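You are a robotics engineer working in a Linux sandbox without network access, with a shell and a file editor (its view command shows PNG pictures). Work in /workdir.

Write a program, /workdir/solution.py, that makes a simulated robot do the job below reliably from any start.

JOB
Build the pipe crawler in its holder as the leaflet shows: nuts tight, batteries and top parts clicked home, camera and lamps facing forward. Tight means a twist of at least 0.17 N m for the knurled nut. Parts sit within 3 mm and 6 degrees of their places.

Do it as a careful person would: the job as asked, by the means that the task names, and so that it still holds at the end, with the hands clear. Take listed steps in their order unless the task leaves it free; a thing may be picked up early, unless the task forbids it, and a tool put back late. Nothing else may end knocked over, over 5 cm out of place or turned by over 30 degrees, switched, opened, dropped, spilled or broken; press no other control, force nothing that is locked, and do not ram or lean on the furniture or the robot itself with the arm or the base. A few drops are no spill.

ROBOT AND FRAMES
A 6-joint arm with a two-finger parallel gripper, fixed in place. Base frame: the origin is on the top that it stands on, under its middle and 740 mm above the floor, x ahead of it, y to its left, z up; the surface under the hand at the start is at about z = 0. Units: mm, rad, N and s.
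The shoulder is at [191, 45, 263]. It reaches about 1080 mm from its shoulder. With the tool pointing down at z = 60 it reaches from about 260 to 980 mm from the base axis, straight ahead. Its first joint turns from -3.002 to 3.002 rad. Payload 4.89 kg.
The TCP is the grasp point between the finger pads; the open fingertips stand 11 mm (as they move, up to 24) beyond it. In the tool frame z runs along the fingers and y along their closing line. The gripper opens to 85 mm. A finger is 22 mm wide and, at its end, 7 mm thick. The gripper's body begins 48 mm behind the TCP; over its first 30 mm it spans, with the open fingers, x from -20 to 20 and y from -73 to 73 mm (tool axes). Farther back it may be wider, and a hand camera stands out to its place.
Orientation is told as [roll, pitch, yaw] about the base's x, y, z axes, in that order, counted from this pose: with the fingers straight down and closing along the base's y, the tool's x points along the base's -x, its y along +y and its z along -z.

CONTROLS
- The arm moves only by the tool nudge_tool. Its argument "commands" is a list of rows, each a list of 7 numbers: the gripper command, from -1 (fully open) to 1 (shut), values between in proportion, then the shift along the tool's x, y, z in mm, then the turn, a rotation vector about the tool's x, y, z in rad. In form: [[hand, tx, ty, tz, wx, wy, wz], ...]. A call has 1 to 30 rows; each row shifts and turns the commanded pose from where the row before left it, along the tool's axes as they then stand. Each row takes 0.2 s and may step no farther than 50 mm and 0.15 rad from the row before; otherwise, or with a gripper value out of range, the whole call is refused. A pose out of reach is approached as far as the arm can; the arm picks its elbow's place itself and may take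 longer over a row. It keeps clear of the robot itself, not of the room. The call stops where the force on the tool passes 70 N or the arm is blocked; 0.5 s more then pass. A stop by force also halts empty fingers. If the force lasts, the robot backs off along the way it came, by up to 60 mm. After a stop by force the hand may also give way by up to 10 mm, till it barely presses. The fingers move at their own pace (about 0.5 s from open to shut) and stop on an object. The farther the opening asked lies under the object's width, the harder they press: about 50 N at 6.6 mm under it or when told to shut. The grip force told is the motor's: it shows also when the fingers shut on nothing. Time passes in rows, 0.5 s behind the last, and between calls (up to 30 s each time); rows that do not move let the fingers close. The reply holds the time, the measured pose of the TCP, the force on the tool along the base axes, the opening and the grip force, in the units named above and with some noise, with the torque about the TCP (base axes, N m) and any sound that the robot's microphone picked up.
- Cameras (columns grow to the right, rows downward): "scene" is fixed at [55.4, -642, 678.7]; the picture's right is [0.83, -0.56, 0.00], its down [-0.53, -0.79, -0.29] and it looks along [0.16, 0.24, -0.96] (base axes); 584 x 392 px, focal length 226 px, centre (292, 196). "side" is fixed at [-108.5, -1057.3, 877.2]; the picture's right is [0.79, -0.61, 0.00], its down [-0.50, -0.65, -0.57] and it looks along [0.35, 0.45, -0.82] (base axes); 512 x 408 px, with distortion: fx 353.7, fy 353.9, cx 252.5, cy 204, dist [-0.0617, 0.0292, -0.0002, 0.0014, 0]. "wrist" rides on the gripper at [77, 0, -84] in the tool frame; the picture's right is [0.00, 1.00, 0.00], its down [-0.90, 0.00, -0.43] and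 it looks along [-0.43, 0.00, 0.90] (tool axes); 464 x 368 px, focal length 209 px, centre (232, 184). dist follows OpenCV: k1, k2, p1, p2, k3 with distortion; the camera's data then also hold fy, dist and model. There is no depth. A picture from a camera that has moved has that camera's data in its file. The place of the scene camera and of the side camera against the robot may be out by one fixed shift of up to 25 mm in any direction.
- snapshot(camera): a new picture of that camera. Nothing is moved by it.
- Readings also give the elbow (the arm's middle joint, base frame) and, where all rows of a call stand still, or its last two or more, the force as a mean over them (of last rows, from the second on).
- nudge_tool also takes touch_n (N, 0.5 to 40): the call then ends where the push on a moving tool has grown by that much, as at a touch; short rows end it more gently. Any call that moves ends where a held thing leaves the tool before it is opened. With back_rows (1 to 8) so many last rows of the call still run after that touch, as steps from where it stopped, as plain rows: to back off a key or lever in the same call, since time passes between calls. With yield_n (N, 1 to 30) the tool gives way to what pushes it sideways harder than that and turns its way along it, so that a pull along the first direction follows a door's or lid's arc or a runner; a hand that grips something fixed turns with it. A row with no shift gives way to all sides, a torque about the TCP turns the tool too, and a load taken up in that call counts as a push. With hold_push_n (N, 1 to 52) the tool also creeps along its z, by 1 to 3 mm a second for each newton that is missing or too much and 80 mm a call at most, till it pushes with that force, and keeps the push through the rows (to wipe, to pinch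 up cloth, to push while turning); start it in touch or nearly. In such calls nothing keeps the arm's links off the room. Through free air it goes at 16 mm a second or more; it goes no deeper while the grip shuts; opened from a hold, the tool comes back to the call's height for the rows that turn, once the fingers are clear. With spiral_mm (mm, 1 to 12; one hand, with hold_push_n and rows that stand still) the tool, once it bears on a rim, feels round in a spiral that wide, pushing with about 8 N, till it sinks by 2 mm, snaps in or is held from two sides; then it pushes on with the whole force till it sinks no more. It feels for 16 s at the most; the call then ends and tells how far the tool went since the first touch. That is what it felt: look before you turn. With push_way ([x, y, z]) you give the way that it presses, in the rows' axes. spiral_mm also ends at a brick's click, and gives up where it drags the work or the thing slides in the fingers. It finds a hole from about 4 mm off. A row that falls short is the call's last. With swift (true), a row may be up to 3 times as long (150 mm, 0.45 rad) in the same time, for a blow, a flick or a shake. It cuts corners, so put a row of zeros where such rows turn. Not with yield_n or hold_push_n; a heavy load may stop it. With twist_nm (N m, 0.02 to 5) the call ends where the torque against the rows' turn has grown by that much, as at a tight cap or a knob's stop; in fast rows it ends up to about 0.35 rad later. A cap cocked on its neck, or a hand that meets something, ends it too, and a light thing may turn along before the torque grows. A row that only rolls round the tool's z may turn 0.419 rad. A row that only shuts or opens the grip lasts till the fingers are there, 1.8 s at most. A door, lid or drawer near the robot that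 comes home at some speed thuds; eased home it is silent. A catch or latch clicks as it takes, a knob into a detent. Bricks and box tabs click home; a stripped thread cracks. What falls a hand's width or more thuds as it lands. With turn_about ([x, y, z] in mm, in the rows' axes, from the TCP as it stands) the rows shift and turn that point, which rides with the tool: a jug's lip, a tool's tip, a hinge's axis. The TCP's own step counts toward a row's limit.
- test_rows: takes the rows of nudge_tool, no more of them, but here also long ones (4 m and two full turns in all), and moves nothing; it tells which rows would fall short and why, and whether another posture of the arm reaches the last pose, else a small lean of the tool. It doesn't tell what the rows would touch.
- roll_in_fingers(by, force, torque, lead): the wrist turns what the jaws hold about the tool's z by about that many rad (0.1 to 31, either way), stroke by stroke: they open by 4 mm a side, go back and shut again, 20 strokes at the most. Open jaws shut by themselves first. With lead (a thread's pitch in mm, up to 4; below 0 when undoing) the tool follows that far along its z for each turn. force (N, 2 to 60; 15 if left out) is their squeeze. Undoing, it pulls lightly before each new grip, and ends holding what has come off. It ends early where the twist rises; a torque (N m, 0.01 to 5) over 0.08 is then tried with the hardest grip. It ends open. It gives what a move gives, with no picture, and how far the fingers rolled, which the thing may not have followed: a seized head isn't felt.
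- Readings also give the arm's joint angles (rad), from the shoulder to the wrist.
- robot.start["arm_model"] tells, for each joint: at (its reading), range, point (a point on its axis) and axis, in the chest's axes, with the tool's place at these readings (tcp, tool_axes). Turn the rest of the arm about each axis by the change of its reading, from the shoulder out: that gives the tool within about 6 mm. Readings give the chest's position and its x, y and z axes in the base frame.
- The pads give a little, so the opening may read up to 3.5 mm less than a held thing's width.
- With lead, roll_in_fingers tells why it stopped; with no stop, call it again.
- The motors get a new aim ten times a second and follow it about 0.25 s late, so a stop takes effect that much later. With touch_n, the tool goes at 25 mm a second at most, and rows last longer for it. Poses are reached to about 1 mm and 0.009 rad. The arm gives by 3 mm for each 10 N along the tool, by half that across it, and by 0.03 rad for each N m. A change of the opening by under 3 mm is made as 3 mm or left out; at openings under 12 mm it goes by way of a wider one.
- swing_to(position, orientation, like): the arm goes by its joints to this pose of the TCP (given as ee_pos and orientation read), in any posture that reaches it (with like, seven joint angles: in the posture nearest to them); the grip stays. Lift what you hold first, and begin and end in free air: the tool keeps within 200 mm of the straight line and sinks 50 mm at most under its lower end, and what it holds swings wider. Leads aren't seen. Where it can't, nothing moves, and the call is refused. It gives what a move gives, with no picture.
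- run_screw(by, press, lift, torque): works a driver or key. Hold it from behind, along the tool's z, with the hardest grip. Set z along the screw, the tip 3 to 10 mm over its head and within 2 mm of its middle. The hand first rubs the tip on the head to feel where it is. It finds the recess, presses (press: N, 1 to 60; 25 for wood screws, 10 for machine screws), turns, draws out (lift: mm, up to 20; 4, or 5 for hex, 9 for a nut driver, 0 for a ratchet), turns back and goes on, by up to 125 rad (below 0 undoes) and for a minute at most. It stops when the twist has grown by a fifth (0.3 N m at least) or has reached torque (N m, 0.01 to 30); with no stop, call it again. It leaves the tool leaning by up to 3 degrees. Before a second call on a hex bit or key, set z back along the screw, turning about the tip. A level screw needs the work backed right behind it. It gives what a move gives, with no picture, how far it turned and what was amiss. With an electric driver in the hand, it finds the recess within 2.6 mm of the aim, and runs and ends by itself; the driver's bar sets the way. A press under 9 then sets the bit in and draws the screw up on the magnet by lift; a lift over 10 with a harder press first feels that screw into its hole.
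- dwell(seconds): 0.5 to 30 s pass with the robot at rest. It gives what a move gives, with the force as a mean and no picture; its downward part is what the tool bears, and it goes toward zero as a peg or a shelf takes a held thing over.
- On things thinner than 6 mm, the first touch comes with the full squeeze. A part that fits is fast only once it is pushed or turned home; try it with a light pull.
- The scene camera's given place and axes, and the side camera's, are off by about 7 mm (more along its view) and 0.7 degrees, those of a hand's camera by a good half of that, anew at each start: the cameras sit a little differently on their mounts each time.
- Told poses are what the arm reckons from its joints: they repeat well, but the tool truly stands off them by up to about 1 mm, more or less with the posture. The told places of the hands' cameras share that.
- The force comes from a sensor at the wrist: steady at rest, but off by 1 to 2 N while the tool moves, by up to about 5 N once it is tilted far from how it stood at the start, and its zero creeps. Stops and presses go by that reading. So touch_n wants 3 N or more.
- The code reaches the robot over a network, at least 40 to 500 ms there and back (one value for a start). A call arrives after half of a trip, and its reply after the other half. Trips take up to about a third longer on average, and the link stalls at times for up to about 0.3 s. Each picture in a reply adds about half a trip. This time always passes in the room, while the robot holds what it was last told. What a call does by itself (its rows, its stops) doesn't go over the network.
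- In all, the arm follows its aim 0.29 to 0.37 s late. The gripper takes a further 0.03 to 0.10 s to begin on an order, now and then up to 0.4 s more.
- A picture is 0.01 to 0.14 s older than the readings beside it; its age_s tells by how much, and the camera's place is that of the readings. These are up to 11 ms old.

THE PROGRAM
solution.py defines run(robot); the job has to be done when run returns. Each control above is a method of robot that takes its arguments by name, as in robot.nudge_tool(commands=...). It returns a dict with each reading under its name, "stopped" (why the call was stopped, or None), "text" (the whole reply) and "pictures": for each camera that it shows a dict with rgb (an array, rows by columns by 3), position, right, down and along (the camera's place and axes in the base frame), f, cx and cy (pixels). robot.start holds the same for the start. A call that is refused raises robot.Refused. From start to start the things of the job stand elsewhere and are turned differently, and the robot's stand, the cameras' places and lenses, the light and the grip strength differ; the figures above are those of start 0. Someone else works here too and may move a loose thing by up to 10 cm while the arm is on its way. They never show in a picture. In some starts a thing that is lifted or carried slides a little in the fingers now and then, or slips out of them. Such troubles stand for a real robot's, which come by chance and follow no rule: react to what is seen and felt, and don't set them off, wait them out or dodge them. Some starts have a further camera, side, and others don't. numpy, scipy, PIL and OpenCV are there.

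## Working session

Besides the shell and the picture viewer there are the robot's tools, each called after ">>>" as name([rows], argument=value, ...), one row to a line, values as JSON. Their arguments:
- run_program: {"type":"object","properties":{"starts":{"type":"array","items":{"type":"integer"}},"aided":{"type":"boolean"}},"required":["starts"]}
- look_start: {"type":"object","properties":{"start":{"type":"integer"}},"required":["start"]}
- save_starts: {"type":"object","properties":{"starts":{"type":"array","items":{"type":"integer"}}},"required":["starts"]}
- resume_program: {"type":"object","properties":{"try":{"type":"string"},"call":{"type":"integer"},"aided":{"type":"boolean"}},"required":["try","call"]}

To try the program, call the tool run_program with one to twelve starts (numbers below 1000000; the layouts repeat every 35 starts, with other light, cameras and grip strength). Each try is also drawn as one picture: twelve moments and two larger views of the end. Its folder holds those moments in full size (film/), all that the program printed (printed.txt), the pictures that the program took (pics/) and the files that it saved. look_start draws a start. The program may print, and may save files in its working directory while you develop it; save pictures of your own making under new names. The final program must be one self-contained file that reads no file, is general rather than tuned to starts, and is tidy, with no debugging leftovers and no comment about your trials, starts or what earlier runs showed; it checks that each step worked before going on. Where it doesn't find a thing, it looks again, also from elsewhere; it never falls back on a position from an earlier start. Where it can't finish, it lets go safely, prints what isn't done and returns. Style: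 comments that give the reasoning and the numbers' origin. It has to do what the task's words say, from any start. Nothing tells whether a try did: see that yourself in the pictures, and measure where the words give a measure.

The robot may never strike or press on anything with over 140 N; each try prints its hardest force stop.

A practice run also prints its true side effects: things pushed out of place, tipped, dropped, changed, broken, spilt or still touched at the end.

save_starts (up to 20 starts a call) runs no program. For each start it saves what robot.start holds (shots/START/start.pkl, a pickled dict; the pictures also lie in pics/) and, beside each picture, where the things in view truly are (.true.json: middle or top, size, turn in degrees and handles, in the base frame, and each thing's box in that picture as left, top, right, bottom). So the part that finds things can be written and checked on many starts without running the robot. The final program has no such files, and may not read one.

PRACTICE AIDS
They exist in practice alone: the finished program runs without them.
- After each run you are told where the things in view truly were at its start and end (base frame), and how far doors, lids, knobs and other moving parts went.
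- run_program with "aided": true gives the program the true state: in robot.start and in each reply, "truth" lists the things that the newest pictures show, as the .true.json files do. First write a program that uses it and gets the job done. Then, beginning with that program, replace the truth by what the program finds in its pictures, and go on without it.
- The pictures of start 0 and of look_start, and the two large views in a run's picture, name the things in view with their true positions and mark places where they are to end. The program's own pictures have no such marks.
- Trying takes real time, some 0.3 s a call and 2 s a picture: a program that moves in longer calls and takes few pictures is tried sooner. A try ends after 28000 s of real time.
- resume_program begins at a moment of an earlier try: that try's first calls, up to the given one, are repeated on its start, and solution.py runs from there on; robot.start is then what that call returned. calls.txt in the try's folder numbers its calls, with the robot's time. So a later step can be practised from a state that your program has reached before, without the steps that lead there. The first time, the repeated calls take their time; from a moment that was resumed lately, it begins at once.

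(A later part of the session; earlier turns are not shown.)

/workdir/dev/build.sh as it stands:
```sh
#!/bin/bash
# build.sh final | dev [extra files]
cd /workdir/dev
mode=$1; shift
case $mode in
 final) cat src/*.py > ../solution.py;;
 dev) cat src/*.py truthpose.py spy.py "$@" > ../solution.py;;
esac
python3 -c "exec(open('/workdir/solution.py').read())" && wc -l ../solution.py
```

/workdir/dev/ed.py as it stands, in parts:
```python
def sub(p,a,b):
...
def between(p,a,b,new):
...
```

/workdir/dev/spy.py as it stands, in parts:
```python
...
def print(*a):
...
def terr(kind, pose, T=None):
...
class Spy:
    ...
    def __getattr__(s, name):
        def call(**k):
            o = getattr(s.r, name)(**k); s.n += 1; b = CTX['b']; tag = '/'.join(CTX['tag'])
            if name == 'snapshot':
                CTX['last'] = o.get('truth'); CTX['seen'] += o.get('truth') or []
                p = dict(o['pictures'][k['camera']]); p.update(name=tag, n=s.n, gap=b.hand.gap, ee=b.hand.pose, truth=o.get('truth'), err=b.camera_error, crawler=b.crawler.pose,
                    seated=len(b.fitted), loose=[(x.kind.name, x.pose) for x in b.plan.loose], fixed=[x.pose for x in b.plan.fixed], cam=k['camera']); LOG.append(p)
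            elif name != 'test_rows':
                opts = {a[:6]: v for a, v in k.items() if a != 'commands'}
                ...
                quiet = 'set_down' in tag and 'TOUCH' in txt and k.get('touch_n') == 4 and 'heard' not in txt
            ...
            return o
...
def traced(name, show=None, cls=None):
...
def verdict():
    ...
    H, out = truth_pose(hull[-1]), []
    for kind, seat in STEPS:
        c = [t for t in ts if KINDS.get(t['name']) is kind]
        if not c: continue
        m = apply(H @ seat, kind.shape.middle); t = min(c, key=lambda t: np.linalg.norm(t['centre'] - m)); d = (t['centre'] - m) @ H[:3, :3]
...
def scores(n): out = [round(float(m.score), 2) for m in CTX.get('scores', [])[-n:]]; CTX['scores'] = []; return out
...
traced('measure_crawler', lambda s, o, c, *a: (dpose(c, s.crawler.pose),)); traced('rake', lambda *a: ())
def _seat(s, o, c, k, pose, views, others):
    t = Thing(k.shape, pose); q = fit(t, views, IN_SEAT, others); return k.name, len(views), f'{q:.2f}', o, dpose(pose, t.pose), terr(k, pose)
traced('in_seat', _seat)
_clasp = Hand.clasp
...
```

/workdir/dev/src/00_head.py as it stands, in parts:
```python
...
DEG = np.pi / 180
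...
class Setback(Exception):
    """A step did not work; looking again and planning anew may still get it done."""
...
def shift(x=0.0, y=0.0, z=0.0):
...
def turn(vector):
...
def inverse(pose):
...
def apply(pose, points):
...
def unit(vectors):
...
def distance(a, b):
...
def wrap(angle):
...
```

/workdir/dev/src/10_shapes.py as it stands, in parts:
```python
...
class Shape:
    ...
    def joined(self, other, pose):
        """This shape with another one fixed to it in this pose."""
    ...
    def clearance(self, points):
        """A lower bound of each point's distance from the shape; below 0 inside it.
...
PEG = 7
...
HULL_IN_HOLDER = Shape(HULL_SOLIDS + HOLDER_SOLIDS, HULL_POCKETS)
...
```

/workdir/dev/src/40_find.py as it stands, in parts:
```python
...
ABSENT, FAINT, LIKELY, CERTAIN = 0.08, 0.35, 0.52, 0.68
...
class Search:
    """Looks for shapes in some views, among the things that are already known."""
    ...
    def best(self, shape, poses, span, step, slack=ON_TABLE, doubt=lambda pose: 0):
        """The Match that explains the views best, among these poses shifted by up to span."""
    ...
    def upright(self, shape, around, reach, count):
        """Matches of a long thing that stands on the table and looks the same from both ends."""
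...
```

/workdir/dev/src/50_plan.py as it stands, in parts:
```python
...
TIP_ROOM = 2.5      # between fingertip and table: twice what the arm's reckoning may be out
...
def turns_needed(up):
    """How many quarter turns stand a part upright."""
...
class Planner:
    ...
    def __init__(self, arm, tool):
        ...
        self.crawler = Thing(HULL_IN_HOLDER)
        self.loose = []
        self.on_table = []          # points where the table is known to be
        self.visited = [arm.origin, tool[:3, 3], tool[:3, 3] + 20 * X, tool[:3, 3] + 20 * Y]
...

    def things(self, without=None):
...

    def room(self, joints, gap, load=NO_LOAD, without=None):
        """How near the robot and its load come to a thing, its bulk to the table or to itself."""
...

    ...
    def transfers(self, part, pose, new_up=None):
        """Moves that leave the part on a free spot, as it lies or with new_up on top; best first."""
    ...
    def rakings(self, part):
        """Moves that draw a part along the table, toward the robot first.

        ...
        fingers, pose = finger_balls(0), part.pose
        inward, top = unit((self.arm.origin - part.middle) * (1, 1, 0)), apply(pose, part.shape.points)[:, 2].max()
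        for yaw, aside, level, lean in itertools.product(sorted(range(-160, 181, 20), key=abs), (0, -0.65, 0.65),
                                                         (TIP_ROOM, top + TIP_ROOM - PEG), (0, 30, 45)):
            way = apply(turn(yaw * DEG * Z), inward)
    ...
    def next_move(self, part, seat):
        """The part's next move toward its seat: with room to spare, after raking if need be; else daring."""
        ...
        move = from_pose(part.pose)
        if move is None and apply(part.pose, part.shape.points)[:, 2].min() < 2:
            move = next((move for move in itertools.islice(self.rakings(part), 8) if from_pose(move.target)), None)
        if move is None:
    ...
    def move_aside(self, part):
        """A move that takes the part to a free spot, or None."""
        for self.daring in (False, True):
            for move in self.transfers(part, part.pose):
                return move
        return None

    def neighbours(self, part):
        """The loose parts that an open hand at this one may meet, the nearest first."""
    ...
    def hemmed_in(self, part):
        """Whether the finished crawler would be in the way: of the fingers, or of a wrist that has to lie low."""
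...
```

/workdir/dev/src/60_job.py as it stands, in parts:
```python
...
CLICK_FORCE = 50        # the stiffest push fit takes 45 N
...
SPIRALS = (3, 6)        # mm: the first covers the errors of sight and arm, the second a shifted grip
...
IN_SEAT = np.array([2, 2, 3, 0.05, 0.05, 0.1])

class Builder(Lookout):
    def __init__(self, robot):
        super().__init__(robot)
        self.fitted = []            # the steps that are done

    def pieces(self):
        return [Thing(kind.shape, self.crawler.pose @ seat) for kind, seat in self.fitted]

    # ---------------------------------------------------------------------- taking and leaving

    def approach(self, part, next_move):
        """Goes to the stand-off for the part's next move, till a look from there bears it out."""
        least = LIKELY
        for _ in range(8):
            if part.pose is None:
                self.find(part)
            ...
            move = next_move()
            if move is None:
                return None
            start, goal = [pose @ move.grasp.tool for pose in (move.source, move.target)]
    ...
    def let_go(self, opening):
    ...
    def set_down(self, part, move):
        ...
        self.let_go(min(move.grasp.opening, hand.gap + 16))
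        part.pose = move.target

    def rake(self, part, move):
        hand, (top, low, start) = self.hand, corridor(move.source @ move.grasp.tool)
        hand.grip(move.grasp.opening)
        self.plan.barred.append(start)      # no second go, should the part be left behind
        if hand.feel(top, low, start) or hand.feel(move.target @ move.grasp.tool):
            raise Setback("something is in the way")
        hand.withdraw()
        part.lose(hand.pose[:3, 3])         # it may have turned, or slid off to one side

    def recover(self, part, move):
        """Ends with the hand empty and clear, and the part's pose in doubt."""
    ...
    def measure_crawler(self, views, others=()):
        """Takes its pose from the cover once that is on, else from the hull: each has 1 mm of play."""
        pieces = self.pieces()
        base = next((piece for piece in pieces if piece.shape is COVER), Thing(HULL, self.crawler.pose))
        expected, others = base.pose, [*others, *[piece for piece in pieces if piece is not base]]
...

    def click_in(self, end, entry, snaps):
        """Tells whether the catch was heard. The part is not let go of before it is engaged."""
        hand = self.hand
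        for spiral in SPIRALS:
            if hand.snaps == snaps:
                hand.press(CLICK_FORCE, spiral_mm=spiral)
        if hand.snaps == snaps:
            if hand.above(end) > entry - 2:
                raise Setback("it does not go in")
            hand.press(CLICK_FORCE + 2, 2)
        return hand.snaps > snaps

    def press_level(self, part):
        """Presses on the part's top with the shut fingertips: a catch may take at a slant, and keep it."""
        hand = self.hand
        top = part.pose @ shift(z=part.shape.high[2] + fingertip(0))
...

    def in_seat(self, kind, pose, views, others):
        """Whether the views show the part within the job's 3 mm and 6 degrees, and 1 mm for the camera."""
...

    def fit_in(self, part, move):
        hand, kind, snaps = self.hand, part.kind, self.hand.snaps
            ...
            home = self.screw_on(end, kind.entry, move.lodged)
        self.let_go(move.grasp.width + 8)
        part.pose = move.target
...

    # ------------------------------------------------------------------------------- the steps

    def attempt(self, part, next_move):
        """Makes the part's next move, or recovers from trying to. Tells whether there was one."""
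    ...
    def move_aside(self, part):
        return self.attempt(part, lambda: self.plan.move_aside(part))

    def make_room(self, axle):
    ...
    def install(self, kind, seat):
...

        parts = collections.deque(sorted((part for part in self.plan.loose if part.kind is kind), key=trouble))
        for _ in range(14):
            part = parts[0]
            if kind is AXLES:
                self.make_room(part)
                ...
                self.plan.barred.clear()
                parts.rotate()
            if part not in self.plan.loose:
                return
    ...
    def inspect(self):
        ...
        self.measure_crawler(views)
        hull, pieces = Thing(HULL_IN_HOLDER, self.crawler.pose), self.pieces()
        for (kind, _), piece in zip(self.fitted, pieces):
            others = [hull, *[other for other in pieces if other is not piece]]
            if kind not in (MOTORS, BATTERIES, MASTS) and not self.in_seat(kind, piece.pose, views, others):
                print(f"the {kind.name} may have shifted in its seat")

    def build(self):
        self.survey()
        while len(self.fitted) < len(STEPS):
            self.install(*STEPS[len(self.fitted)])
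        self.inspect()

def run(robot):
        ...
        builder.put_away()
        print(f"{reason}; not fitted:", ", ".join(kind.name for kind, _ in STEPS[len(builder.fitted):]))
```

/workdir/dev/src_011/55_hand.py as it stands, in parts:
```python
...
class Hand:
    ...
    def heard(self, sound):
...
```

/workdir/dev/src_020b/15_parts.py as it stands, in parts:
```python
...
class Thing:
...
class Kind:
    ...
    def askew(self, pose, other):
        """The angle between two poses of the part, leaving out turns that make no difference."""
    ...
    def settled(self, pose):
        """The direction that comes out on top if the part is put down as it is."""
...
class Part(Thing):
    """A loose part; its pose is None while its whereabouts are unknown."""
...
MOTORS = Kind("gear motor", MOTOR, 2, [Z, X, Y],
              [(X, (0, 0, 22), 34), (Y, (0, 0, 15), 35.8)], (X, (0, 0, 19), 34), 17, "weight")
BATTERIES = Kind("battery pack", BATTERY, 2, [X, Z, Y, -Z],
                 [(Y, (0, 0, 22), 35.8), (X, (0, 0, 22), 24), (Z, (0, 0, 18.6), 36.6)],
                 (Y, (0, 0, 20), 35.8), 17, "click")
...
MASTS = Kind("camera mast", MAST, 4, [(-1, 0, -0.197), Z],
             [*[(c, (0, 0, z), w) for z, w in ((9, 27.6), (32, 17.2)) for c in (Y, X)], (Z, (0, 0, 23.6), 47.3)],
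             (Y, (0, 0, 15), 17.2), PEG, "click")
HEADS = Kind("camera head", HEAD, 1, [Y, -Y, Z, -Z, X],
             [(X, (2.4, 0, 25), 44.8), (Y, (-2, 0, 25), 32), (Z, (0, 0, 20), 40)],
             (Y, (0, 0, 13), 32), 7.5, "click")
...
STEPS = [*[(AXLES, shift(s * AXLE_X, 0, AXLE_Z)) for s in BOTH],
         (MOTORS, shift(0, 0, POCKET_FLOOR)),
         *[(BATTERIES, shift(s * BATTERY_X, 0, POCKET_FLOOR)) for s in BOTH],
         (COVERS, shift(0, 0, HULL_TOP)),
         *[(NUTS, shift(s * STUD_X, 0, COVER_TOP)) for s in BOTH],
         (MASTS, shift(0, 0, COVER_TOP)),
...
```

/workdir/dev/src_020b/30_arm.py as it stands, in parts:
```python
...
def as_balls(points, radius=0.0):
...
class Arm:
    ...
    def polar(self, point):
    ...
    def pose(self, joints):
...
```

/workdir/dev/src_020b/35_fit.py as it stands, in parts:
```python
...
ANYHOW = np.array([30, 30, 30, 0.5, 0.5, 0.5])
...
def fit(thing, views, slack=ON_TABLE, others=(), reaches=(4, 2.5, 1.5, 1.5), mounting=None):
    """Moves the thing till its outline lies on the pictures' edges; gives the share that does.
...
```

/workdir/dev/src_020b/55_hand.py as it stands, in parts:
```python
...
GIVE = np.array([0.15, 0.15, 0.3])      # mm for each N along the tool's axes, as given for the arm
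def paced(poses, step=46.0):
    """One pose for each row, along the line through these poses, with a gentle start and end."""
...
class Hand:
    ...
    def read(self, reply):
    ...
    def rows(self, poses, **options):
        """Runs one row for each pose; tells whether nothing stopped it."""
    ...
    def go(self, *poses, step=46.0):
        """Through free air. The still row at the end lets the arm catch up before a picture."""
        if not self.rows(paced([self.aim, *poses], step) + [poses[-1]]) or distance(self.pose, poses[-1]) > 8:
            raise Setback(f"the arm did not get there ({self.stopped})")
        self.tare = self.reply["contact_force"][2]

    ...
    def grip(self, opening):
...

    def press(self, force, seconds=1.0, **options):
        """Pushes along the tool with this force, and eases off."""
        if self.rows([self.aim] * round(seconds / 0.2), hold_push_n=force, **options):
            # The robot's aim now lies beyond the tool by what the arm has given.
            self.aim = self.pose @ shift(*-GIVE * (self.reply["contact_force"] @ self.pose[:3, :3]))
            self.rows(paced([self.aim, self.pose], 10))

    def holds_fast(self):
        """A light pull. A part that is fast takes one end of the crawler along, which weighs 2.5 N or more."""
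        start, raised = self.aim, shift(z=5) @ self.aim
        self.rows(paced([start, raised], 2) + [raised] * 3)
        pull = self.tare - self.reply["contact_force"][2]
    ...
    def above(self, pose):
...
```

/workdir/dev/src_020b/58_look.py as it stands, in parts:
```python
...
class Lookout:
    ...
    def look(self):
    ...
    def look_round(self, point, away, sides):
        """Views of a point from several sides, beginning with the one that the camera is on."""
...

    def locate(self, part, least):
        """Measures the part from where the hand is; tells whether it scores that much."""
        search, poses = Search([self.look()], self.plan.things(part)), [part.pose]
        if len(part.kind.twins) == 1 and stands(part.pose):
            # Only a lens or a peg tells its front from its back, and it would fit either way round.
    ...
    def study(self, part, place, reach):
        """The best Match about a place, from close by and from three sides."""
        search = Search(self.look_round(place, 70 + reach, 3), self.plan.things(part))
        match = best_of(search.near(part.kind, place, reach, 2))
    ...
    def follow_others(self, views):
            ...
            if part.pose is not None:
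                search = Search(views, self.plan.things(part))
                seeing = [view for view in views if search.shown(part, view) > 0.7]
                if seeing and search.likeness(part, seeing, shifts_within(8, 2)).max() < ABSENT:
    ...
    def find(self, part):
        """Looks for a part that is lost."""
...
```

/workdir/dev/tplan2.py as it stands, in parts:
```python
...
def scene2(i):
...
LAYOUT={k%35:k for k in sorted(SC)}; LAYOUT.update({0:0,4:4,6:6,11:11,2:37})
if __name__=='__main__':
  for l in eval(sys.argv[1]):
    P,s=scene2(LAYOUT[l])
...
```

```bash
cd /workdir/runs; for s in 340; do echo == $s; awk '/#TIP battery/{f=1} f' 026_start$s/log.txt | cut -c1-210 | head -60; done; for s in 339 340 341 342 343 344 345 346; do echo == $s; cut -c1-150 026_start$s/printed.txt | sort | uniq -c | sort -rn | head -6; done
```

```text
== 340
#TIP battery pack -10
   #123 clasp gap 36.0 lean 10 force 50.7
#124 t=307 take seat  gap 36.0 of 35.8  r 526  
#126 t=309 measure_crawler [ 0.3 -0.2 -0.1] [-0.  0. -0.] 
#126 t=309 carry  err [ 2.4 -2.5  2.2] 10deg tilt 0/10 z 128 !! 
   #128 nudg {touch_: 4} d=[-0.4 -0.  17.8] F=[-0.7, 0.2, -0.1] gap=36.0 stopped in row 10: TOUCH
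   #129 nudg {hold_p: 50, spiral: 3} d=[ 1.5 -3.2 16.2] F=[0.4, -0.9, 0.4] gap=36.0 went: [1.8, -3.3, -1.7] | stopped in row 5: SANK
   #130 nudg {hold_p: 50, spiral: 6} d=[ 7.  -8.3 13.8] F=[-1.1, 0.9, 4.4] gap=36.0 went: [5.2, -5.0, -2.5]
   #132 nudg {hold_p: 52} d=[ 7.1 -8.5 11.7] F=[-8.3, 7.3, 52.6] gap=36.0 
#139 t=361 in_seat battery pack 2 0.37 False [-0.4  0.2 -2.5] [-0.9 -1.6 -0.3] err [ -2.4   4.4 -11.3] 18deg tilt 0/18 z 57 !! 
battery pack: it is not in its seat
#140 t=363 recover 
#144 t=371 name_parts 
#151 t=387 study battery pack [ 608. -226.   72.] [0.0, 0.76, 0.74, 0.0, 0.76] err [-0.2  1.3  1.1] 35deg tilt 17/18 z 57 cpu 26
#151 t=387 find battery pack err [-0.2  1.3  1.1] 35deg tilt 17/18 z 57 [ 606. -224.   58.] cpu 27
#153 t=417 locate battery pack [0.76, 0.0] True err [-0.2  1.2  1.1] 35deg tilt 17/18 z 57 
   #155 clasp gap 36.0 lean 1 force 50.6
#156 t=427 take move  gap 36.0 of 35.8  r 585  
#158 t=429 carry  err [-0.5  0.1  1.1] 2deg tilt 0/2 z 101 
#164 t=441 locate battery pack [0.8, 0.77] True err [ 0.4  0.3 -0.7] 1deg tilt 0/0 z 19 
   #166 clasp gap 36.0 lean 0 force 50.6
#167 t=451 take seat  gap 36.0 of 35.8  r 526  
#169 t=453 measure_crawler [ 0.1  0.1 -0.1] [-0.   0.   0.7] 
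#169 t=453 carry  err [0.5 0.1 4.3] 0deg tilt 0/0 z 127 !! 
   #171 nudg {touch_: 4} d=[-0.1 -0.8 16.9] F=[0.4, -0.6, 0.3] gap=36.0 stopped in row 10: TOUCH
   #172 nudg {hold_p: 50, spiral: 3} d=[ 1.2 -0.3  4.1] F=[-0.3, 2.7, 0.4] gap=36.0 went: [1.5, 0.4, -12.5] | heard: snap | stopped in row 5: SANK
#176 t=475 locate battery pack [0.74, 0.73] True err [0.3 0.6 0.7] 0deg tilt 90/90 z 12 
   #178 clasp gap 36.0 lean 14 force 50.9
#179 t=484 take move  gap 36.0 of 35.8  r 423  
#181 t=486 carry  err [ 0.9 -0.1 -0.3] 116deg tilt 90/90 z 97 
#187 t=499 locate battery pack [0.72, 0.72] True err [0.9 0.6 0. ] 0deg tilt 90/90 z 12 
   #189 clasp gap 36.0 lean 21 force 50.5
#190 t=508 take move  gap 36.0 of 35.8  r 469  
#192 t=514 carry  err [-0.6 -0.8 -0.4] 0deg tilt 0/0 z 89 
#198 t=531 locate battery pack [0.78, 0.76] True err [ 0.4  1.  -0.7] 1deg tilt 0/0 z 19 
#TIP battery pack -8
   #200 clasp gap 36.0 lean 9 force 50.9
#201 t=541 take seat  gap 36.0 of 35.8  r 451  
#203 t=545 measure_crawler [-0.4  0.3  0.1] [ 0.   0.  -0.8] 
#203 t=545 carry  err [ 2.4 -1.8  1.1] 9deg tilt 0/9 z 129 
   #205 nudg {touch_: 4} d=[-0.2  0.1 17.7] F=[-0.6, 0.1, -2.0] gap=36.0 stopped in row 9: TOUCH
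   #206 nudg {hold_p: 50, spiral: 3} d=[ 0.3 -3.3 15.6] F=[-0.1, 0.2, 0.6] gap=36.0 went: [0.7, -3.7, -1.5] | stopped in row 5: SANK
   #207 nudg {hold_p: 50, spiral: 6} d=[ 5.6 -6.5 12.7] F=[5.3, -1.1, 3.9] gap=36.0 went: [5.2, -3.3, -2.9]
   #209 nudg {hold_p: 52} d=[ 5.6 -7.3 11.5] F=[-3.5, 4.6, 53.0] gap=36.0 
battery pack: the arm did not get there ()
#213 t=593 recover 
#217 t=601 name_parts 
#224 t=616 study battery pack [ 662. -276.   72.] [0.0, 0.68, 0.69, 0.48, 0.7] err [0.4 1.4 2. ] 97deg tilt 97/16 z 58 cpu 25
#224 t=616 find battery pack err [0.4 1.4 2. ] 97deg tilt 97/16 z 58 [ 659. -275.   60.] cpu 26
#226 t=646 locate battery pack [0.66, 0.0] True err [0.1 1.6 2. ] 97deg tilt 97/16 z 58 
   #228 clasp gap 39.6 lean 7 force 50.5
#229 t=656 take move  gap 39.1 of 36.6 play 4 r 653 DARING 
#231 t=658 carry  err [-2.2  1.1  2.5] 90deg tilt 90/2 z 100 
#237 t=672 locate battery pack [0.84, 0.81] True err [-1.2 -0.7 -1.1] 90deg tilt 90/0 z 19 
   #239 clasp gap 24.0 lean 28 force 50.8
#240 t=683 take move  gap 24.0 of 24  r 631  
   #241 nudg {} d=[ 529.8 -463.2  163.9] F=[-0.9, 1.0, -1.3] gap=0.0 heard: thud | stopped in row 13: the held thing left the tool
battery pack: it slipped from the grip
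   #242 nudg {} d=[ 529.7 -463.2  163.8] F=[-0.7, 1.5, -1.5] gap=0.0 heard: thud, thud
   #242 clasp gap 0.0 lean 40 force 40.6
== 339
      1 giving up on the cover; not fitted: cover, knurled nut, knurled nut, camera mast, camera head, antenna, head lamp, head lamp
      1 cpu 284 pics 131
      1 battery pack: the arm did not get there ()
== 340
      3 battery pack: something is in the way
      2 battery pack: the arm did not get there ()
      1 the battery pack is nowhere to be seen; not fitted: battery pack, cover, knurled nut, knurled nut, camera mast, camera head, antenna, head lamp, head 
      1 gear motor: the fingers missed it
      1 cpu 1041 pics 275
      1 battery pack: it slipped from the grip
== 341
      1 the crawler is built
      1 cpu 182 pics 133
      1 cover: the fingers missed it
      1 camera mast: it does not go in
      1 camera head: it does not go in
      1 battery pack: it is not in its seat
== 342
      1 giving up on the battery pack; not fitted: battery pack, cover, knurled nut, knurled nut, camera mast, camera head, antenna, head lamp, head lamp
      1 gear motor: it does not go in
      1 cpu 495 pics 104
      1 battery pack: the arm did not get there ()
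== 343
      1 the crawler is built
      1 head lamp: the fingers missed it
      1 cpu 147 pics 99
      1 camera head: it slipped from the grip
      1 battery pack: it slipped from the grip
== 344
      6 battery pack: something is in the way over its seat
      1 giving up on the battery pack; not fitted: battery pack, battery pack, cover, knurled nut, knurled nut, camera mast, camera head, antenna, head lamp, 
      1 gear motor: it does not go in
      1 cpu 140 pics 112
      1 battery pack: it is not in its seat
== 345
      1 the crawler is built
      1 knurled nut: it does not go on the stud
      1 cpu 119 pics 104
      1 battery pack: it is not in its seat
== 346
      1 the crawler is built
      1 knurled nut: it does not go on the stud
      1 gear motor: it does not go in
      1 cpu 170 pics 119
      1 camera mast: it does not go in
      1 camera head: it is not in its seat
```

```bash
cd /workdir/runs; awk '/#242 clasp/{f=1} f' 026_start340/log.txt | grep -v "name_parts\|clasp gap" | cut -c1-170 | head -50; echo ==342;  awk '/#TIP battery/{f=1} f' 026_start342/log.txt | grep -v "name_parts\|clasp gap" | cut -c1-170 | head -32
```

```text
#243 t=689 recover 
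#253 t=712 study battery pack [ 588. -260.   72.] [0.0, 0.47, 0.34, 0.45] err [0.6 0.8 1.1] 179deg tilt 179/0 z 46 cpu 18
#260 t=745 study battery pack [ 587. -204.   44.] [0.52, 0.38, 0.55] err [ 0.3  0.2 -0.6] 3deg tilt 2/0 z 46 cpu 17
#260 t=745 find battery pack err [ 0.3  0.2 -0.6] 3deg tilt 2/0 z 46 [ 603. -222.   45.] cpu 37
#271 t=793 study battery pack [ 605. -227.   72.] [0.0, 0.33, 0.23, 0.43] err [-0.3  1.5  0. ] 91deg tilt 91/0 z 46 cpu 17
#277 t=820 study battery pack [ 587. -204.   44.] [0.47, 0.24, 0.44] err [ 0.1  0.2 -1.4] 178deg tilt 178/0 z 46 cpu 18
#284 t=853 study battery pack [ 673. -289.   44.] [0.52, 0.56] err [-0.1  1.3 -0.5] 90deg tilt 90/0 z 46 cpu 10
#284 t=853 find battery pack err [-0.1  1.3 -0.5] 90deg tilt 90/0 z 46 [ 603. -221.   46.] cpu 46
#294 t=891 study battery pack [ 604. -226.   72.] [0.0, 0.49, 0.25, 0.47] err [0.6 0.9 0.4] 179deg tilt 179/0 z 46 cpu 21
#301 t=927 study battery pack [ 587. -204.   44.] [0.5, 0.23, 0.5] err [0.5 0.6 0.1] 1deg tilt 1/0 z 46 cpu 22
#308 t=964 study battery pack [ 673. -289.   44.] [0.5, 0.46] err [ 0.5  1.  -0.2] 179deg tilt 179/0 z 46 cpu 10
#331 t=1015 study battery pack [ 600. -220.   72.] [0.0, 0.45, 0.26, 0.42] err [0.6 0.9 0.5] 180deg tilt 180/0 z 46 cpu 18
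#355 t=1084 study battery pack [ 596. -231.   72.] [0.0, 0.45, 0.28, 0.43] err [1.  1.1 0.3] 179deg tilt 179/0 z 46 cpu 18
#355 t=1084 find battery pack err [0.5 0.6 0.1] 1deg tilt 1/0 z 46 [ 603. -221.   46.] cpu 96
#357 t=1106 locate battery pack [0.39, 0.0] True err [0.9 0.4 0.1] 1deg tilt 1/0 z 46 
#360 t=1116 take seat  gap 36.0 of 35.8  r 587 DARING 
#362 t=1117 measure_crawler [-0.  0. -0.] [0. 0. 0.] 
#362 t=1117 carry  err [-0.1 -0.4  0.8] 1deg tilt 0/1 z 129 
   #364 nudg {touch_: 4} d=[-0.6  0.9 15.1] F=[0.8, 0.7, -8.1] gap=36.0 stopped in row 12: TOUCH
   #365 nudg {hold_p: 50, spiral: 3} d=[-4.4  2.1  8.5] F=[2.3, 0.6, -2.2] gap=36.0 went: [-4.5, 2.2, -5.7] | stopped in row 5: SANK
   #366 nudg {hold_p: 50, spiral: 6} d=[-5.3  4.6  4.1] F=[1.8, 0.0, -3.7] gap=36.0 went: [-0.5, 2.4, -4.3] | stopped in row 5: SANK
   #367 nudg {hold_p: 52} d=[-4.9  4.4  3.9] F=[-15.2, 10.9, 43.0] gap=36.0 
battery pack: the arm did not get there ()
#371 t=1162 recover 
#381 t=1193 study battery pack [572. -86.  14.] [0.1, 0.0, 0.0, 0.0, 0.0] None cpu 26
#388 t=1240 study battery pack [ 724. -447.   14.] [0.0, 0.0, 0.0, 0.0] None cpu 30
#395 t=1290 study battery pack [ 587. -204.   44.] [0.0, 0.0, 0.0, 0.0, 0.0] None cpu 33
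   #398 nudg {} d=[ 671.9 -289.2  224.1] F=[0.9, 0.9, -0.4] gap=85.2 heard: thud, thud, thud
#401 t=1332 study battery pack [ 673. -289.   44.] [0.31, 0.59, 0.63, 0.52, 0.69] err [-0.8  1.1  1.3] 179deg tilt 177/2 z 55 cpu 27
#401 t=1332 find battery pack err [-0.8  1.1  1.3] 179deg tilt 177/2 z 55 [ 683. -278.   56.] cpu 120
#411 t=1381 study battery pack [ 685. -276.   72.] [0.0, 0.68, 0.63, 0.27, 0.7] err [-0.3  1.   1.2] 2deg tilt 2/2 z 55 cpu 26
#411 t=1381 find battery pack err [-0.3  1.   1.2] 2deg tilt 2/2 z 55 [ 684. -278.   56.] cpu 27
#413 t=1412 locate battery pack [0.71, 0.38] True err [-0.8  1.2  1.3] 2deg tilt 2/2 z 55 
   #414 nudg {touch_: 8} d=[28.1 -6.3 42.9] F=[0.5, 0.0, 0.1] gap=36.0 stopped in row 13: TOUCH
battery pack: something is in the way
#416 t=1419 recover 
#426 t=1438 study battery pack [ 682. -277.   72.] [0.12, 0.65, 0.62, 0.29, 0.67] err [-1.5  1.1  1.7] 89deg tilt 89/2 z 55 cpu 27
#426 t=1438 find battery pack err [-1.5  1.1  1.7] 89deg tilt 89/2 z 55 [ 682. -278.   57.] cpu 28
#428 t=1472 locate battery pack [0.61, 0.0] True err [-0.9  1.3  1.7] 89deg tilt 89/2 z 55 
#431 t=1482 take move  gap 43.6 of 36.6 play 12 r 682 DARING 
#433 t=1484 carry SLID 9 err [2.2 0.5 0.3] 90deg tilt 90/6 z 94 
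#439 t=1499 locate battery pack [0.26, 0.25] False err [ 3.9 -0.6 -7.1] 90deg tilt 90/4 z 25 !! 
#450 t=1525 study battery pack [ 532. -401.   14.] [0.23, 0.0, 0.38, 0.0, 0.38] err [1.3 2.8 6. ] 145deg tilt 145/4 z 25 !! cpu 26
#457 t=1566 study battery pack [ 532. -401.   72.] [0.29, 0.37, 0.38, 0.0, 0.34] err [ 1.9  2.8 -6.6] 175deg tilt 179/4 z 25 !! cpu 28
#463 t=1605 study battery pack [ 587. -204.   44.] [] None 
#470 t=1621 study battery pack [ 673. -289.   44.] [0.0] None cpu 6
#492 t=1666 study battery pack [ 536. -400.   14.] [0.29, 0.4, 0.0, 0.0, 0.39] err [1.5 3.  5.6] 37deg tilt 36/4 z 25 !! cpu 28
#498 t=1705 study battery pack [ 536. -400.   72.] [0.26, 0.33, 0.0, 0.0, 0.37] err [2.  3.6 3.1] 119deg tilt 119/4 z 25 !! cpu 26
#521 t=1776 study battery pack [ 533. -407.   14.] [0.22, 0.31, 0.38, 0.0, 0.38] err [2.9 2.  6.8] 40deg tilt 38/4 z 25 !! cpu 27
#528 t=1818 study battery pack [ 533. -386.   72.] [0.29, 0.38, 0.0, 0.0, 0.34] err [ 0.6  0.4 -6.6] 4deg tilt 0/4 z 25 !! cpu 25
==342
#TIP battery pack -6
#128 t=330 take seat  gap 35.9 of 35.8  r 624  
#130 t=332 measure_crawler [-0.1 -0.2 -0.1] [-0.   0.   0.1] 
#130 t=332 carry  err [ 0.2 -0.3  3.7] 6deg tilt 0/6 z 127 !! 
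   #132 nudg {touch_: 4} d=[-0.1 -0.1 19.7] F=[-0.5, 0.4, -0.7] gap=35.9 stopped in row 9: TOUCH
   #133 nudg {hold_p: 50, spiral: 3} d=[ 0.  -1.4  7.4] F=[-0.5, -0.5, 1.0] gap=35.9 went: [-0.1, -1.4, -11.7] | stopped in row 5: SANK
   #134 nudg {hold_p: 50, spiral: 6} d=[-1.5 -2.9  6.8] F=[-0.6, 0.7, 1.4] gap=35.9 went: [-1.5, -1.3, -0.4] | stopped in row 5: SANK
   #135 nudg {hold_p: 52} d=[-0.9 -2.3  3.5] F=[-11.4, 9.7, 41.0] gap=35.9 heard: snap
#140 t=367 locate battery pack [0.78, 0.78] True err [0.6 0.5 0.2] 1deg tilt 90/90 z 12 
#143 t=376 take move  gap 35.9 of 35.8  r 773  
#145 t=380 carry  err [ 0.6 -0.9  0.1] 1deg tilt 0/1 z 91 
#151 t=394 locate battery pack [0.76, 0.74] True err [ 0.  -0.  -0.6] 0deg tilt 0/0 z 19 
#TIP battery pack 8
#154 t=404 take seat  gap 35.9 of 35.8  r 624  
#156 t=406 measure_crawler [ 0.3 -0.2  0.1] [0.  0.  0.3] 
#156 t=406 carry  err [-1.2  1.3  2.3] 8deg tilt 0/8 z 128 
   #158 nudg {touch_: 4} d=[ 0.2 -0.2 17.6] F=[-0.8, 0.0, 0.4] gap=35.9 stopped in row 10: TOUCH
   #159 nudg {hold_p: 50, spiral: 3} d=[-2.   1.6  9.9] F=[-0.3, 0.5, 1.5] gap=35.9 went: [-2.6, 1.7, -7.6] | stopped in row 5: SANK
   #160 nudg {hold_p: 50, spiral: 6} d=[ 0.2 -0.7  8.3] F=[-7.0, 7.5, 10.5] gap=35.9 went: [2.5, -2.3, -1.8]
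   #162 nudg {hold_p: 52} d=[ 2.  -1.6  0.2] F=[-7.3, 8.0, 50.2] gap=35.9 heard: snap
battery pack: the arm did not get there ()
#166 t=451 recover 
#177 t=476 study battery pack [ 655. -272.   72.] [0.0, 0.65, 0.56, 0.25, 0.64] err [-0.6  1.8  0.8] 90deg tilt 90/0 z 46 cpu 26
#177 t=476 find battery pack err [-0.6  1.8  0.8] 90deg tilt 90/0 z 46 [ 655. -272.   47.] cpu 28
#187 t=526 study battery pack [ 657. -274.   72.] [0.0, 0.79, 0.53, 0.0, 0.76] err [0.6 1.1 0.2] 178deg tilt 178/0 z 46 cpu 26
#187 t=526 find battery pack err [0.6 1.1 0.2] 178deg tilt 178/0 z 46 [ 657. -273.   46.] cpu 28
#197 t=577 study battery pack [ 655. -275.   72.] [0.0, 0.64, 0.52, 0.23, 0.65] err [-0.7  2.   6. ] 90deg tilt 90/0 z 46 !! cpu 26
#197 t=577 find battery pack err [-0.7  2.   6. ] 90deg tilt 90/0 z 46 !! [ 655. -272.   52.] cpu 27
#208 t=632 study battery pack [ 657. -270.   72.] [0.0, 0.77, 0.56, 0.26, 0.74] err [0.5 1.3 0.1] 178deg tilt 178/0 z 46 cpu 27
#208 t=632 find battery pack err [0.5 1.3 0.1] 178deg tilt 178/0 z 46 [ 656. -273.   46.] cpu 31
#219 t=687 study battery pack [ 658. -271.   72.] [0.0, 0.64, 0.53, 0.23, 0.64] err [-0.6  2.   5.4] 91deg tilt 91/0 z 46 !! cpu 26
#219 t=687 find battery pack err [-0.6  2.   5.4] 91deg tilt 91/0 z 46 !! [ 655. -272.   51.] cpu 28
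```

```bash
cd /workdir/dev; cp -r src src_026; cat ed.py; ./py <<'EOF'
from ed import *
P='src/50_plan.py'; J='src/60_job.py'; H='src/55_hand.py'; L='src/58_look.py'
# A: rake aside, finer leans
sub(P,"(TIP_ROOM, top + TIP_ROOM - PEG), (0, 30, 45)):","(TIP_ROOM, top + TIP_ROOM - PEG), (0, 30, 38, 45)):")
sub(P,'''        """A move that takes the part to a free spot, or None."""
        for self.daring in (False, True):
            for move in self.transfers(part, part.pose):
                return move
        return None
''','''        """A move that takes the part to a free spot, else one that rakes it away; or None."""
        for self.daring in (False, True):
            for move in self.transfers(part, part.pose):
                return move
        return next(self.rakings(part), None)
''')
sub(P,'''        inward, top = unit((self.arm.origin - part.middle) * (1, 1, 0)), apply(pose, part.shape.points)[:, 2].max()
''','''        inward, heights = unit((self.arm.origin - part.middle) * (1, 1, 0)), apply(pose, part.shape.points)[:, 2]
        if heights.min() > 2:       # it lies on something
            return
''')
sub(P,"(TIP_ROOM, top + TIP_ROOM - PEG), (0, 30, 38, 45)):","(TIP_ROOM, heights.max() + TIP_ROOM - PEG), (0, 30, 38, 45)):")
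sub(P,"        if move is None and apply(part.pose, part.shape.points)[:, 2].min() < 2:\n","        if move is None:\n")
# G: fitted pieces known to the planner
sub(P,'''        self.loose = []
''','''        self.fitted = []            # the steps that are done
        self.loose = []
''')
sub(P,'''    def room(self, joints''','''    def pieces(self):
        """The parts that are fitted, one by one; as obstacles they belong to the crawler's shape."""
        return [Part(kind, self.crawler.pose @ seat) for kind, seat in self.fitted]

    def fix(self, part, seat):
        self.loose.remove(part)
        self.fitted.append((part.kind, seat))
        self.crawler.shape = self.crawler.shape.joined(part.shape, seat)

    def room(self, joints''')
sub(J,'''class Builder(Lookout):
    def __init__(self, robot):
        super().__init__(robot)
        self.fitted = []            # the steps that are done

    def pieces(self):
        return [Thing(kind.shape, self.crawler.pose @ seat) for kind, seat in self.fitted]

''','''class Builder(Lookout):
    """Takes the parts to their seats, step by step."""

''')
sub(J,"        pieces = self.pieces()\n","        pieces = self.plan.pieces()\n")
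sub(J,'''        hull, pieces = Thing(HULL_IN_HOLDER, self.crawler.pose), self.pieces()
        for (kind, _), piece in zip(self.fitted, pieces):
            others = [hull, *[other for other in pieces if other is not piece]]
            if kind not in (MOTORS, BATTERIES, MASTS) and not self.in_seat(kind, piece.pose, views, others):
                print(f"the {kind.name} may have shifted in its seat")
''','''        hull, pieces = Thing(HULL_IN_HOLDER, self.crawler.pose), self.plan.pieces()
        for piece in pieces:
            others = [hull, *[other for other in pieces if other is not piece]]
            if piece.kind not in (MOTORS, BATTERIES, MASTS) and not self.in_seat(piece, views, others):
                print(f"the {piece.kind.name} may have shifted in its seat")
''')
sub(J,'''        while len(self.fitted) < len(STEPS):
            self.install(*STEPS[len(self.fitted)])
''','''        for kind, seat in STEPS:
            self.install(kind, seat)
''')
sub(J,"STEPS[len(builder.fitted):]","STEPS[len(builder.plan.fitted):]")
sub(L,'''    def locate(self, part, least):
        """Measures the part from where the hand is; tells whether it scores that much."""
        search, poses = Search([self.look()], self.plan.things(part)), [part.pose]
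''','''    def search_for(self, part, views):
        """A like part that is fitted already counts as one of its own, so that it isn't taken for this one."""
        return Search(views, self.plan.things(part) + [piece for piece in self.plan.pieces() if piece.kind is part.kind])

    def locate(self, part, least):
        """Measures the part from where the hand is; tells whether it scores that much."""
        search, poses = self.search_for(part, [self.look()]), [part.pose]
''')
sub(L,"search = Search(self.look_round(place, 70 + reach, 3), self.plan.things(part))","search = self.search_for(part, self.look_round(place, 70 + reach, 3))")
sub(L,'''            search = Search(views, self.plan.things(part))
            seeds =''','''            search = self.search_for(part, views)
            seeds =''')
# C
sub(H,'''        if not self.rows(paced([self.aim, *poses], step) + [poses[-1]]) or distance(self.pose, poses[-1]) > 8:
            raise Setback(f"the arm did not get there ({self.stopped})")
''','''        goal = poses[-1]
        if self.rows(paced([self.aim, *poses], step) + [goal]) and distance(self.pose, goal) > 3:
            self.rows(paced([self.aim, goal], step) + [goal])       # it set out under load, and so off its aim
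        if self.stopped or distance(self.pose, goal) > 8:
            raise Setback(f"the arm did not get there ({self.stopped})")
''')
between(H,"    def press(self, force","    def holds_fast",'''    def press(self, force, seconds=1.0, **options):
        """Pushes along the tool with this force, and eases off till little more than the sensor's error is left."""
        if self.rows([self.aim] * round(seconds / 0.2), hold_push_n=force, **options):
            for _ in range(3):
                # The robot's aim lies beyond the tool by what the arm has given.
                self.aim = self.pose @ shift(*-GIVE * (self.reply["contact_force"] @ self.pose[:3, :3]))
                self.rows(paced([self.aim, self.pose], 10))
                if self.reply["contact_force"][2] - self.tare < 6:
                    break

''')
# E
between(J,"    def click_in(","    def press_level",'''    def click_in(self, end, entry, snaps):
        """Tells whether the catch was heard. The part is not let go of before it is engaged."""
        hand = self.hand
        for spiral in SPIRALS:
            if hand.snaps == snaps:
                hand.press(CLICK_FORCE, spiral_mm=spiral)
        if hand.snaps == snaps:
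            # One that is held at a slant slides off to the side; more force would only wedge it.
            engaged = hand.above(end) < entry - 2 and np.linalg.norm((hand.pose - end)[:2, 3]) < SPIRALS[-1]
            if not (engaged or hand.holds_fast()):
                raise Setback("it does not go in")
            hand.press(CLICK_FORCE + 2, 2)
        return hand.snaps > snaps

''')
# D, F
between(J,"    def in_seat(","    def fit_in",'''    def in_seat(self, part, views, others):
        """Whether the views show the part within the job's 3 mm and 6 degrees, and 1 mm for the camera."""
        seen = Thing(part.shape, part.pose)
        return (fit(seen, views, IN_SEAT, others) > 0.45
                and distance(seen.pose, part.pose) < 4 and part.kind.askew(seen.pose, part.pose) < 6 * DEG)

    def check_seat(self, part):
        """Tells whether it shows in its seat; if not, it has most likely stuck on the way in, still upright."""
        search = self.search_for(part, self.look_round(part.middle, 100, 2))
        if self.in_seat(part, search.views, search.others):
            return True
        poses = [shift(z=part.kind.entry / 2) @ part.pose @ turn((x, y, 0))
                 for x, y in itertools.product((0, -12 * DEG, 12 * DEG), repeat=2)]
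        stuck = search.best(part.shape, poses, part.kind.entry / 2 + 5, 2.5, ANYHOW)
        if stuck.score < LIKELY:
            raise Setback("it is not in its seat")
        print(f"{part.kind.name}: it has stuck short of its seat")
        part.pose = stuck.pose
        return False

''')
between(J,"        self.let_go(move.grasp.width + 8)","    # ------------------------------------------------------------------------------- the steps",'''        part.pose = move.target
        # A catch proves the place; so does a second go, at which the part can't have slid in the grip.
        proven = home and (kind.joint == "click" or move.lodged)
        if proven:
            self.plan.fix(part, move.seat)
        self.let_go(move.grasp.width + 8)
        if proven and kind is HEADS:        # it alone has no broad base under it
            self.press_level(part)
        if not proven and self.check_seat(part) and (home or kind.joint == "weight"):
            self.plan.fix(part, move.seat)

''')
# B, H
sub(J,'''        return self.attempt(part, lambda: self.plan.move_aside(part))
''','''        """Tells whether there was a way to. Where the part has got to must be known, to keep clear of it."""
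        moved = self.attempt(part, lambda: self.plan.move_aside(part))
        if part.pose is None:
            self.find(part)
        return moved
''')
sub(J,'''        parts = collections.deque(sorted((part for part in self.plan.loose if part.kind is kind), key=trouble))
        for _ in range(14):
            part = parts[0]
''','''        part = min((part for part in self.plan.loose if part.kind is kind), key=trouble)
        for _ in range(14):
''')
sub(J,"                parts.rotate()\n","")
S='spy.py'
sub(S,"seated=len(b.fitted)","seated=len(b.plan.fitted)")
sub(S,"def _seat(s, o, c, k, pose, views, others):\n    t = Thing(k.shape, pose);","def _seat(s, o, c, p, views, others):\n    k, pose = p.kind, p.pose; t = Thing(k.shape, pose);")
sub(S,"traced('in_seat', _seat)","traced('in_seat', _seat); traced('check_seat', lambda s, o, c, p: (p.kind.name, o, *((scores(1), terr(p.kind, p.pose)) if not o else ())))")
sub('tipped.py',"len(self.fitted)","len(self.plan.fitted)")
EOF
grep -n "fitted" drop.py tumble.py retight.py faronly.py probe_head.py; ./build.sh final; (OMP_NUM_THREADS=1 python3 tplan2.py "[24,7,22]" & OMP_NUM_THREADS=1 python3 tplan2.py "[9,10,12]"; wait)
```

```text
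def sub(p,a,b):
    p='/workdir/dev/'+p; s=open(p).read(); assert a in s,(p,a); open(p,'w').write(s.replace(a,b))
def between(p,a,b,new):
    p='/workdir/dev/'+p; s=open(p).read(); i=s.index(a); j=s.index(b,i) if b else len(s); open(p,'w').write(s[:i]+new+s[j:])
drop.py:8:    if move.seat is not None and len(self.fitted) in CTX['todo']:
drop.py:9:        CTX['todo'].discard(len(self.fitted)); r = CTX['rng']
drop.py:14:        say('DROP', part.kind.name, 'step', len(self.fitted), round(x), round(y))
retight.py:4:        k, s = self.fitted[-2]; part = Part(k, self.crawler.pose @ s); shape = self.crawler.shape
retight.py:5:        self.crawler.shape = functools.reduce(lambda a, st: a.joined(st[0].shape, st[1]), self.fitted[:-2] + self.fitted[-1:], HULL_IN_HOLDER)
1900 ../solution.py
24 20s 1113221132332 ['aside head lamp r=686 True daring', 'rake cover r=1028']
9 34s 1213211133333 []
7 18s 1112311132332 ['rake antenna r=1022']
10 23s 1113211222322 ['aside head lamp r=1053 True daring']
22 26s 1113211133432 ['aside battery pack r=532 True ', 'rake antenna r=995']
12 47s 1212211233322 ['aside head lamp r=1053 True daring']
```

```bash
cd /workdir/dev; sed -i 's/self\.fitted/self.plan.fitted/g' drop.py; cat > tmoved.py <<'EOF'
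exec(open('tplan2.py').read().split("if __name__=='__main__':\n  for l")[0])
rng=np.random.default_rng(int(sys.argv[2])); bad=n=0
for l in eval(sys.argv[1]):
    P,s=scene2(LAYOUT[l])
    for part in P.loose:
        if P.hemmed_in(part):
            m=P.move_aside(part)
            if m: part.pose=m.target
    for kind,seat in STEPS:
        c=sorted([p for p in P.loose if p.kind is kind],key=lambda p:1e3*turns_needed(kind.settled(p.pose))+distance(p.pose,P.crawler.pose@seat))
        if not c: continue
        part=c[0]; p0=part.pose
        for k in range(3 if P.arm.polar(part.middle)[0]>850 else 1):
            part.pose=p0; c0=part.middle*(1,1,0)
            for _ in range(50):
                a=rng.uniform(0,7); d=rng.uniform(40,100)
                part.pose=shift(*(c0+d*np.array([np.cos(a),np.sin(a),0])))@turn(rng.uniform(-.7,.7)*Z)@shift(*-c0)@p0
                if P.arm.polar(part.middle)[0]<1055 and clearance(as_balls(apply(part.pose,part.shape.points)),P.things(part))>15: break
            else: continue
            n+=1
            if P.next_move(part,seat) is None and not any(P.move_aside(o) for o in P.neighbours(part)):
                bad+=1; r=P.arm.polar(part.middle)
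                print(l,'FAIL',kind.name,f'r={r[0]:.0f} az {r[1]:.2f} x-az={wrap(np.arctan2(part.pose[1,0],part.pose[0,0])-r[1])/DEG:.0f}','in hull frame',apply(inverse(P.crawler.pose),part.middle).round(), 'gap',round(clearance(as_balls(apply(part.pose,part.shape.points)),[P.crawler])),flush=True)
                pickle.dump((l,len(P.fitted),[(p.kind.name,p.pose) for p in P.loose],P.loose.index(part)),open(f'/tmp/fail_{l}_{n}.pkl','wb'))
        P.fix(part,seat)
print(bad,'of',n)
EOF
rm -f /tmp/fail_*; (OMP_NUM_THREADS=1 nohup python3 tmoved.py "range(0,35,2)" 1 > /tmp/a.txt 2>&1 &) ; (OMP_NUM_THREADS=1 nohup python3 tmoved.py "range(1,35,2)" 2 > /tmp/b.txt 2>&1 &); ./build.sh dev tipped.py
```

```text
2037 ../solution.py
```

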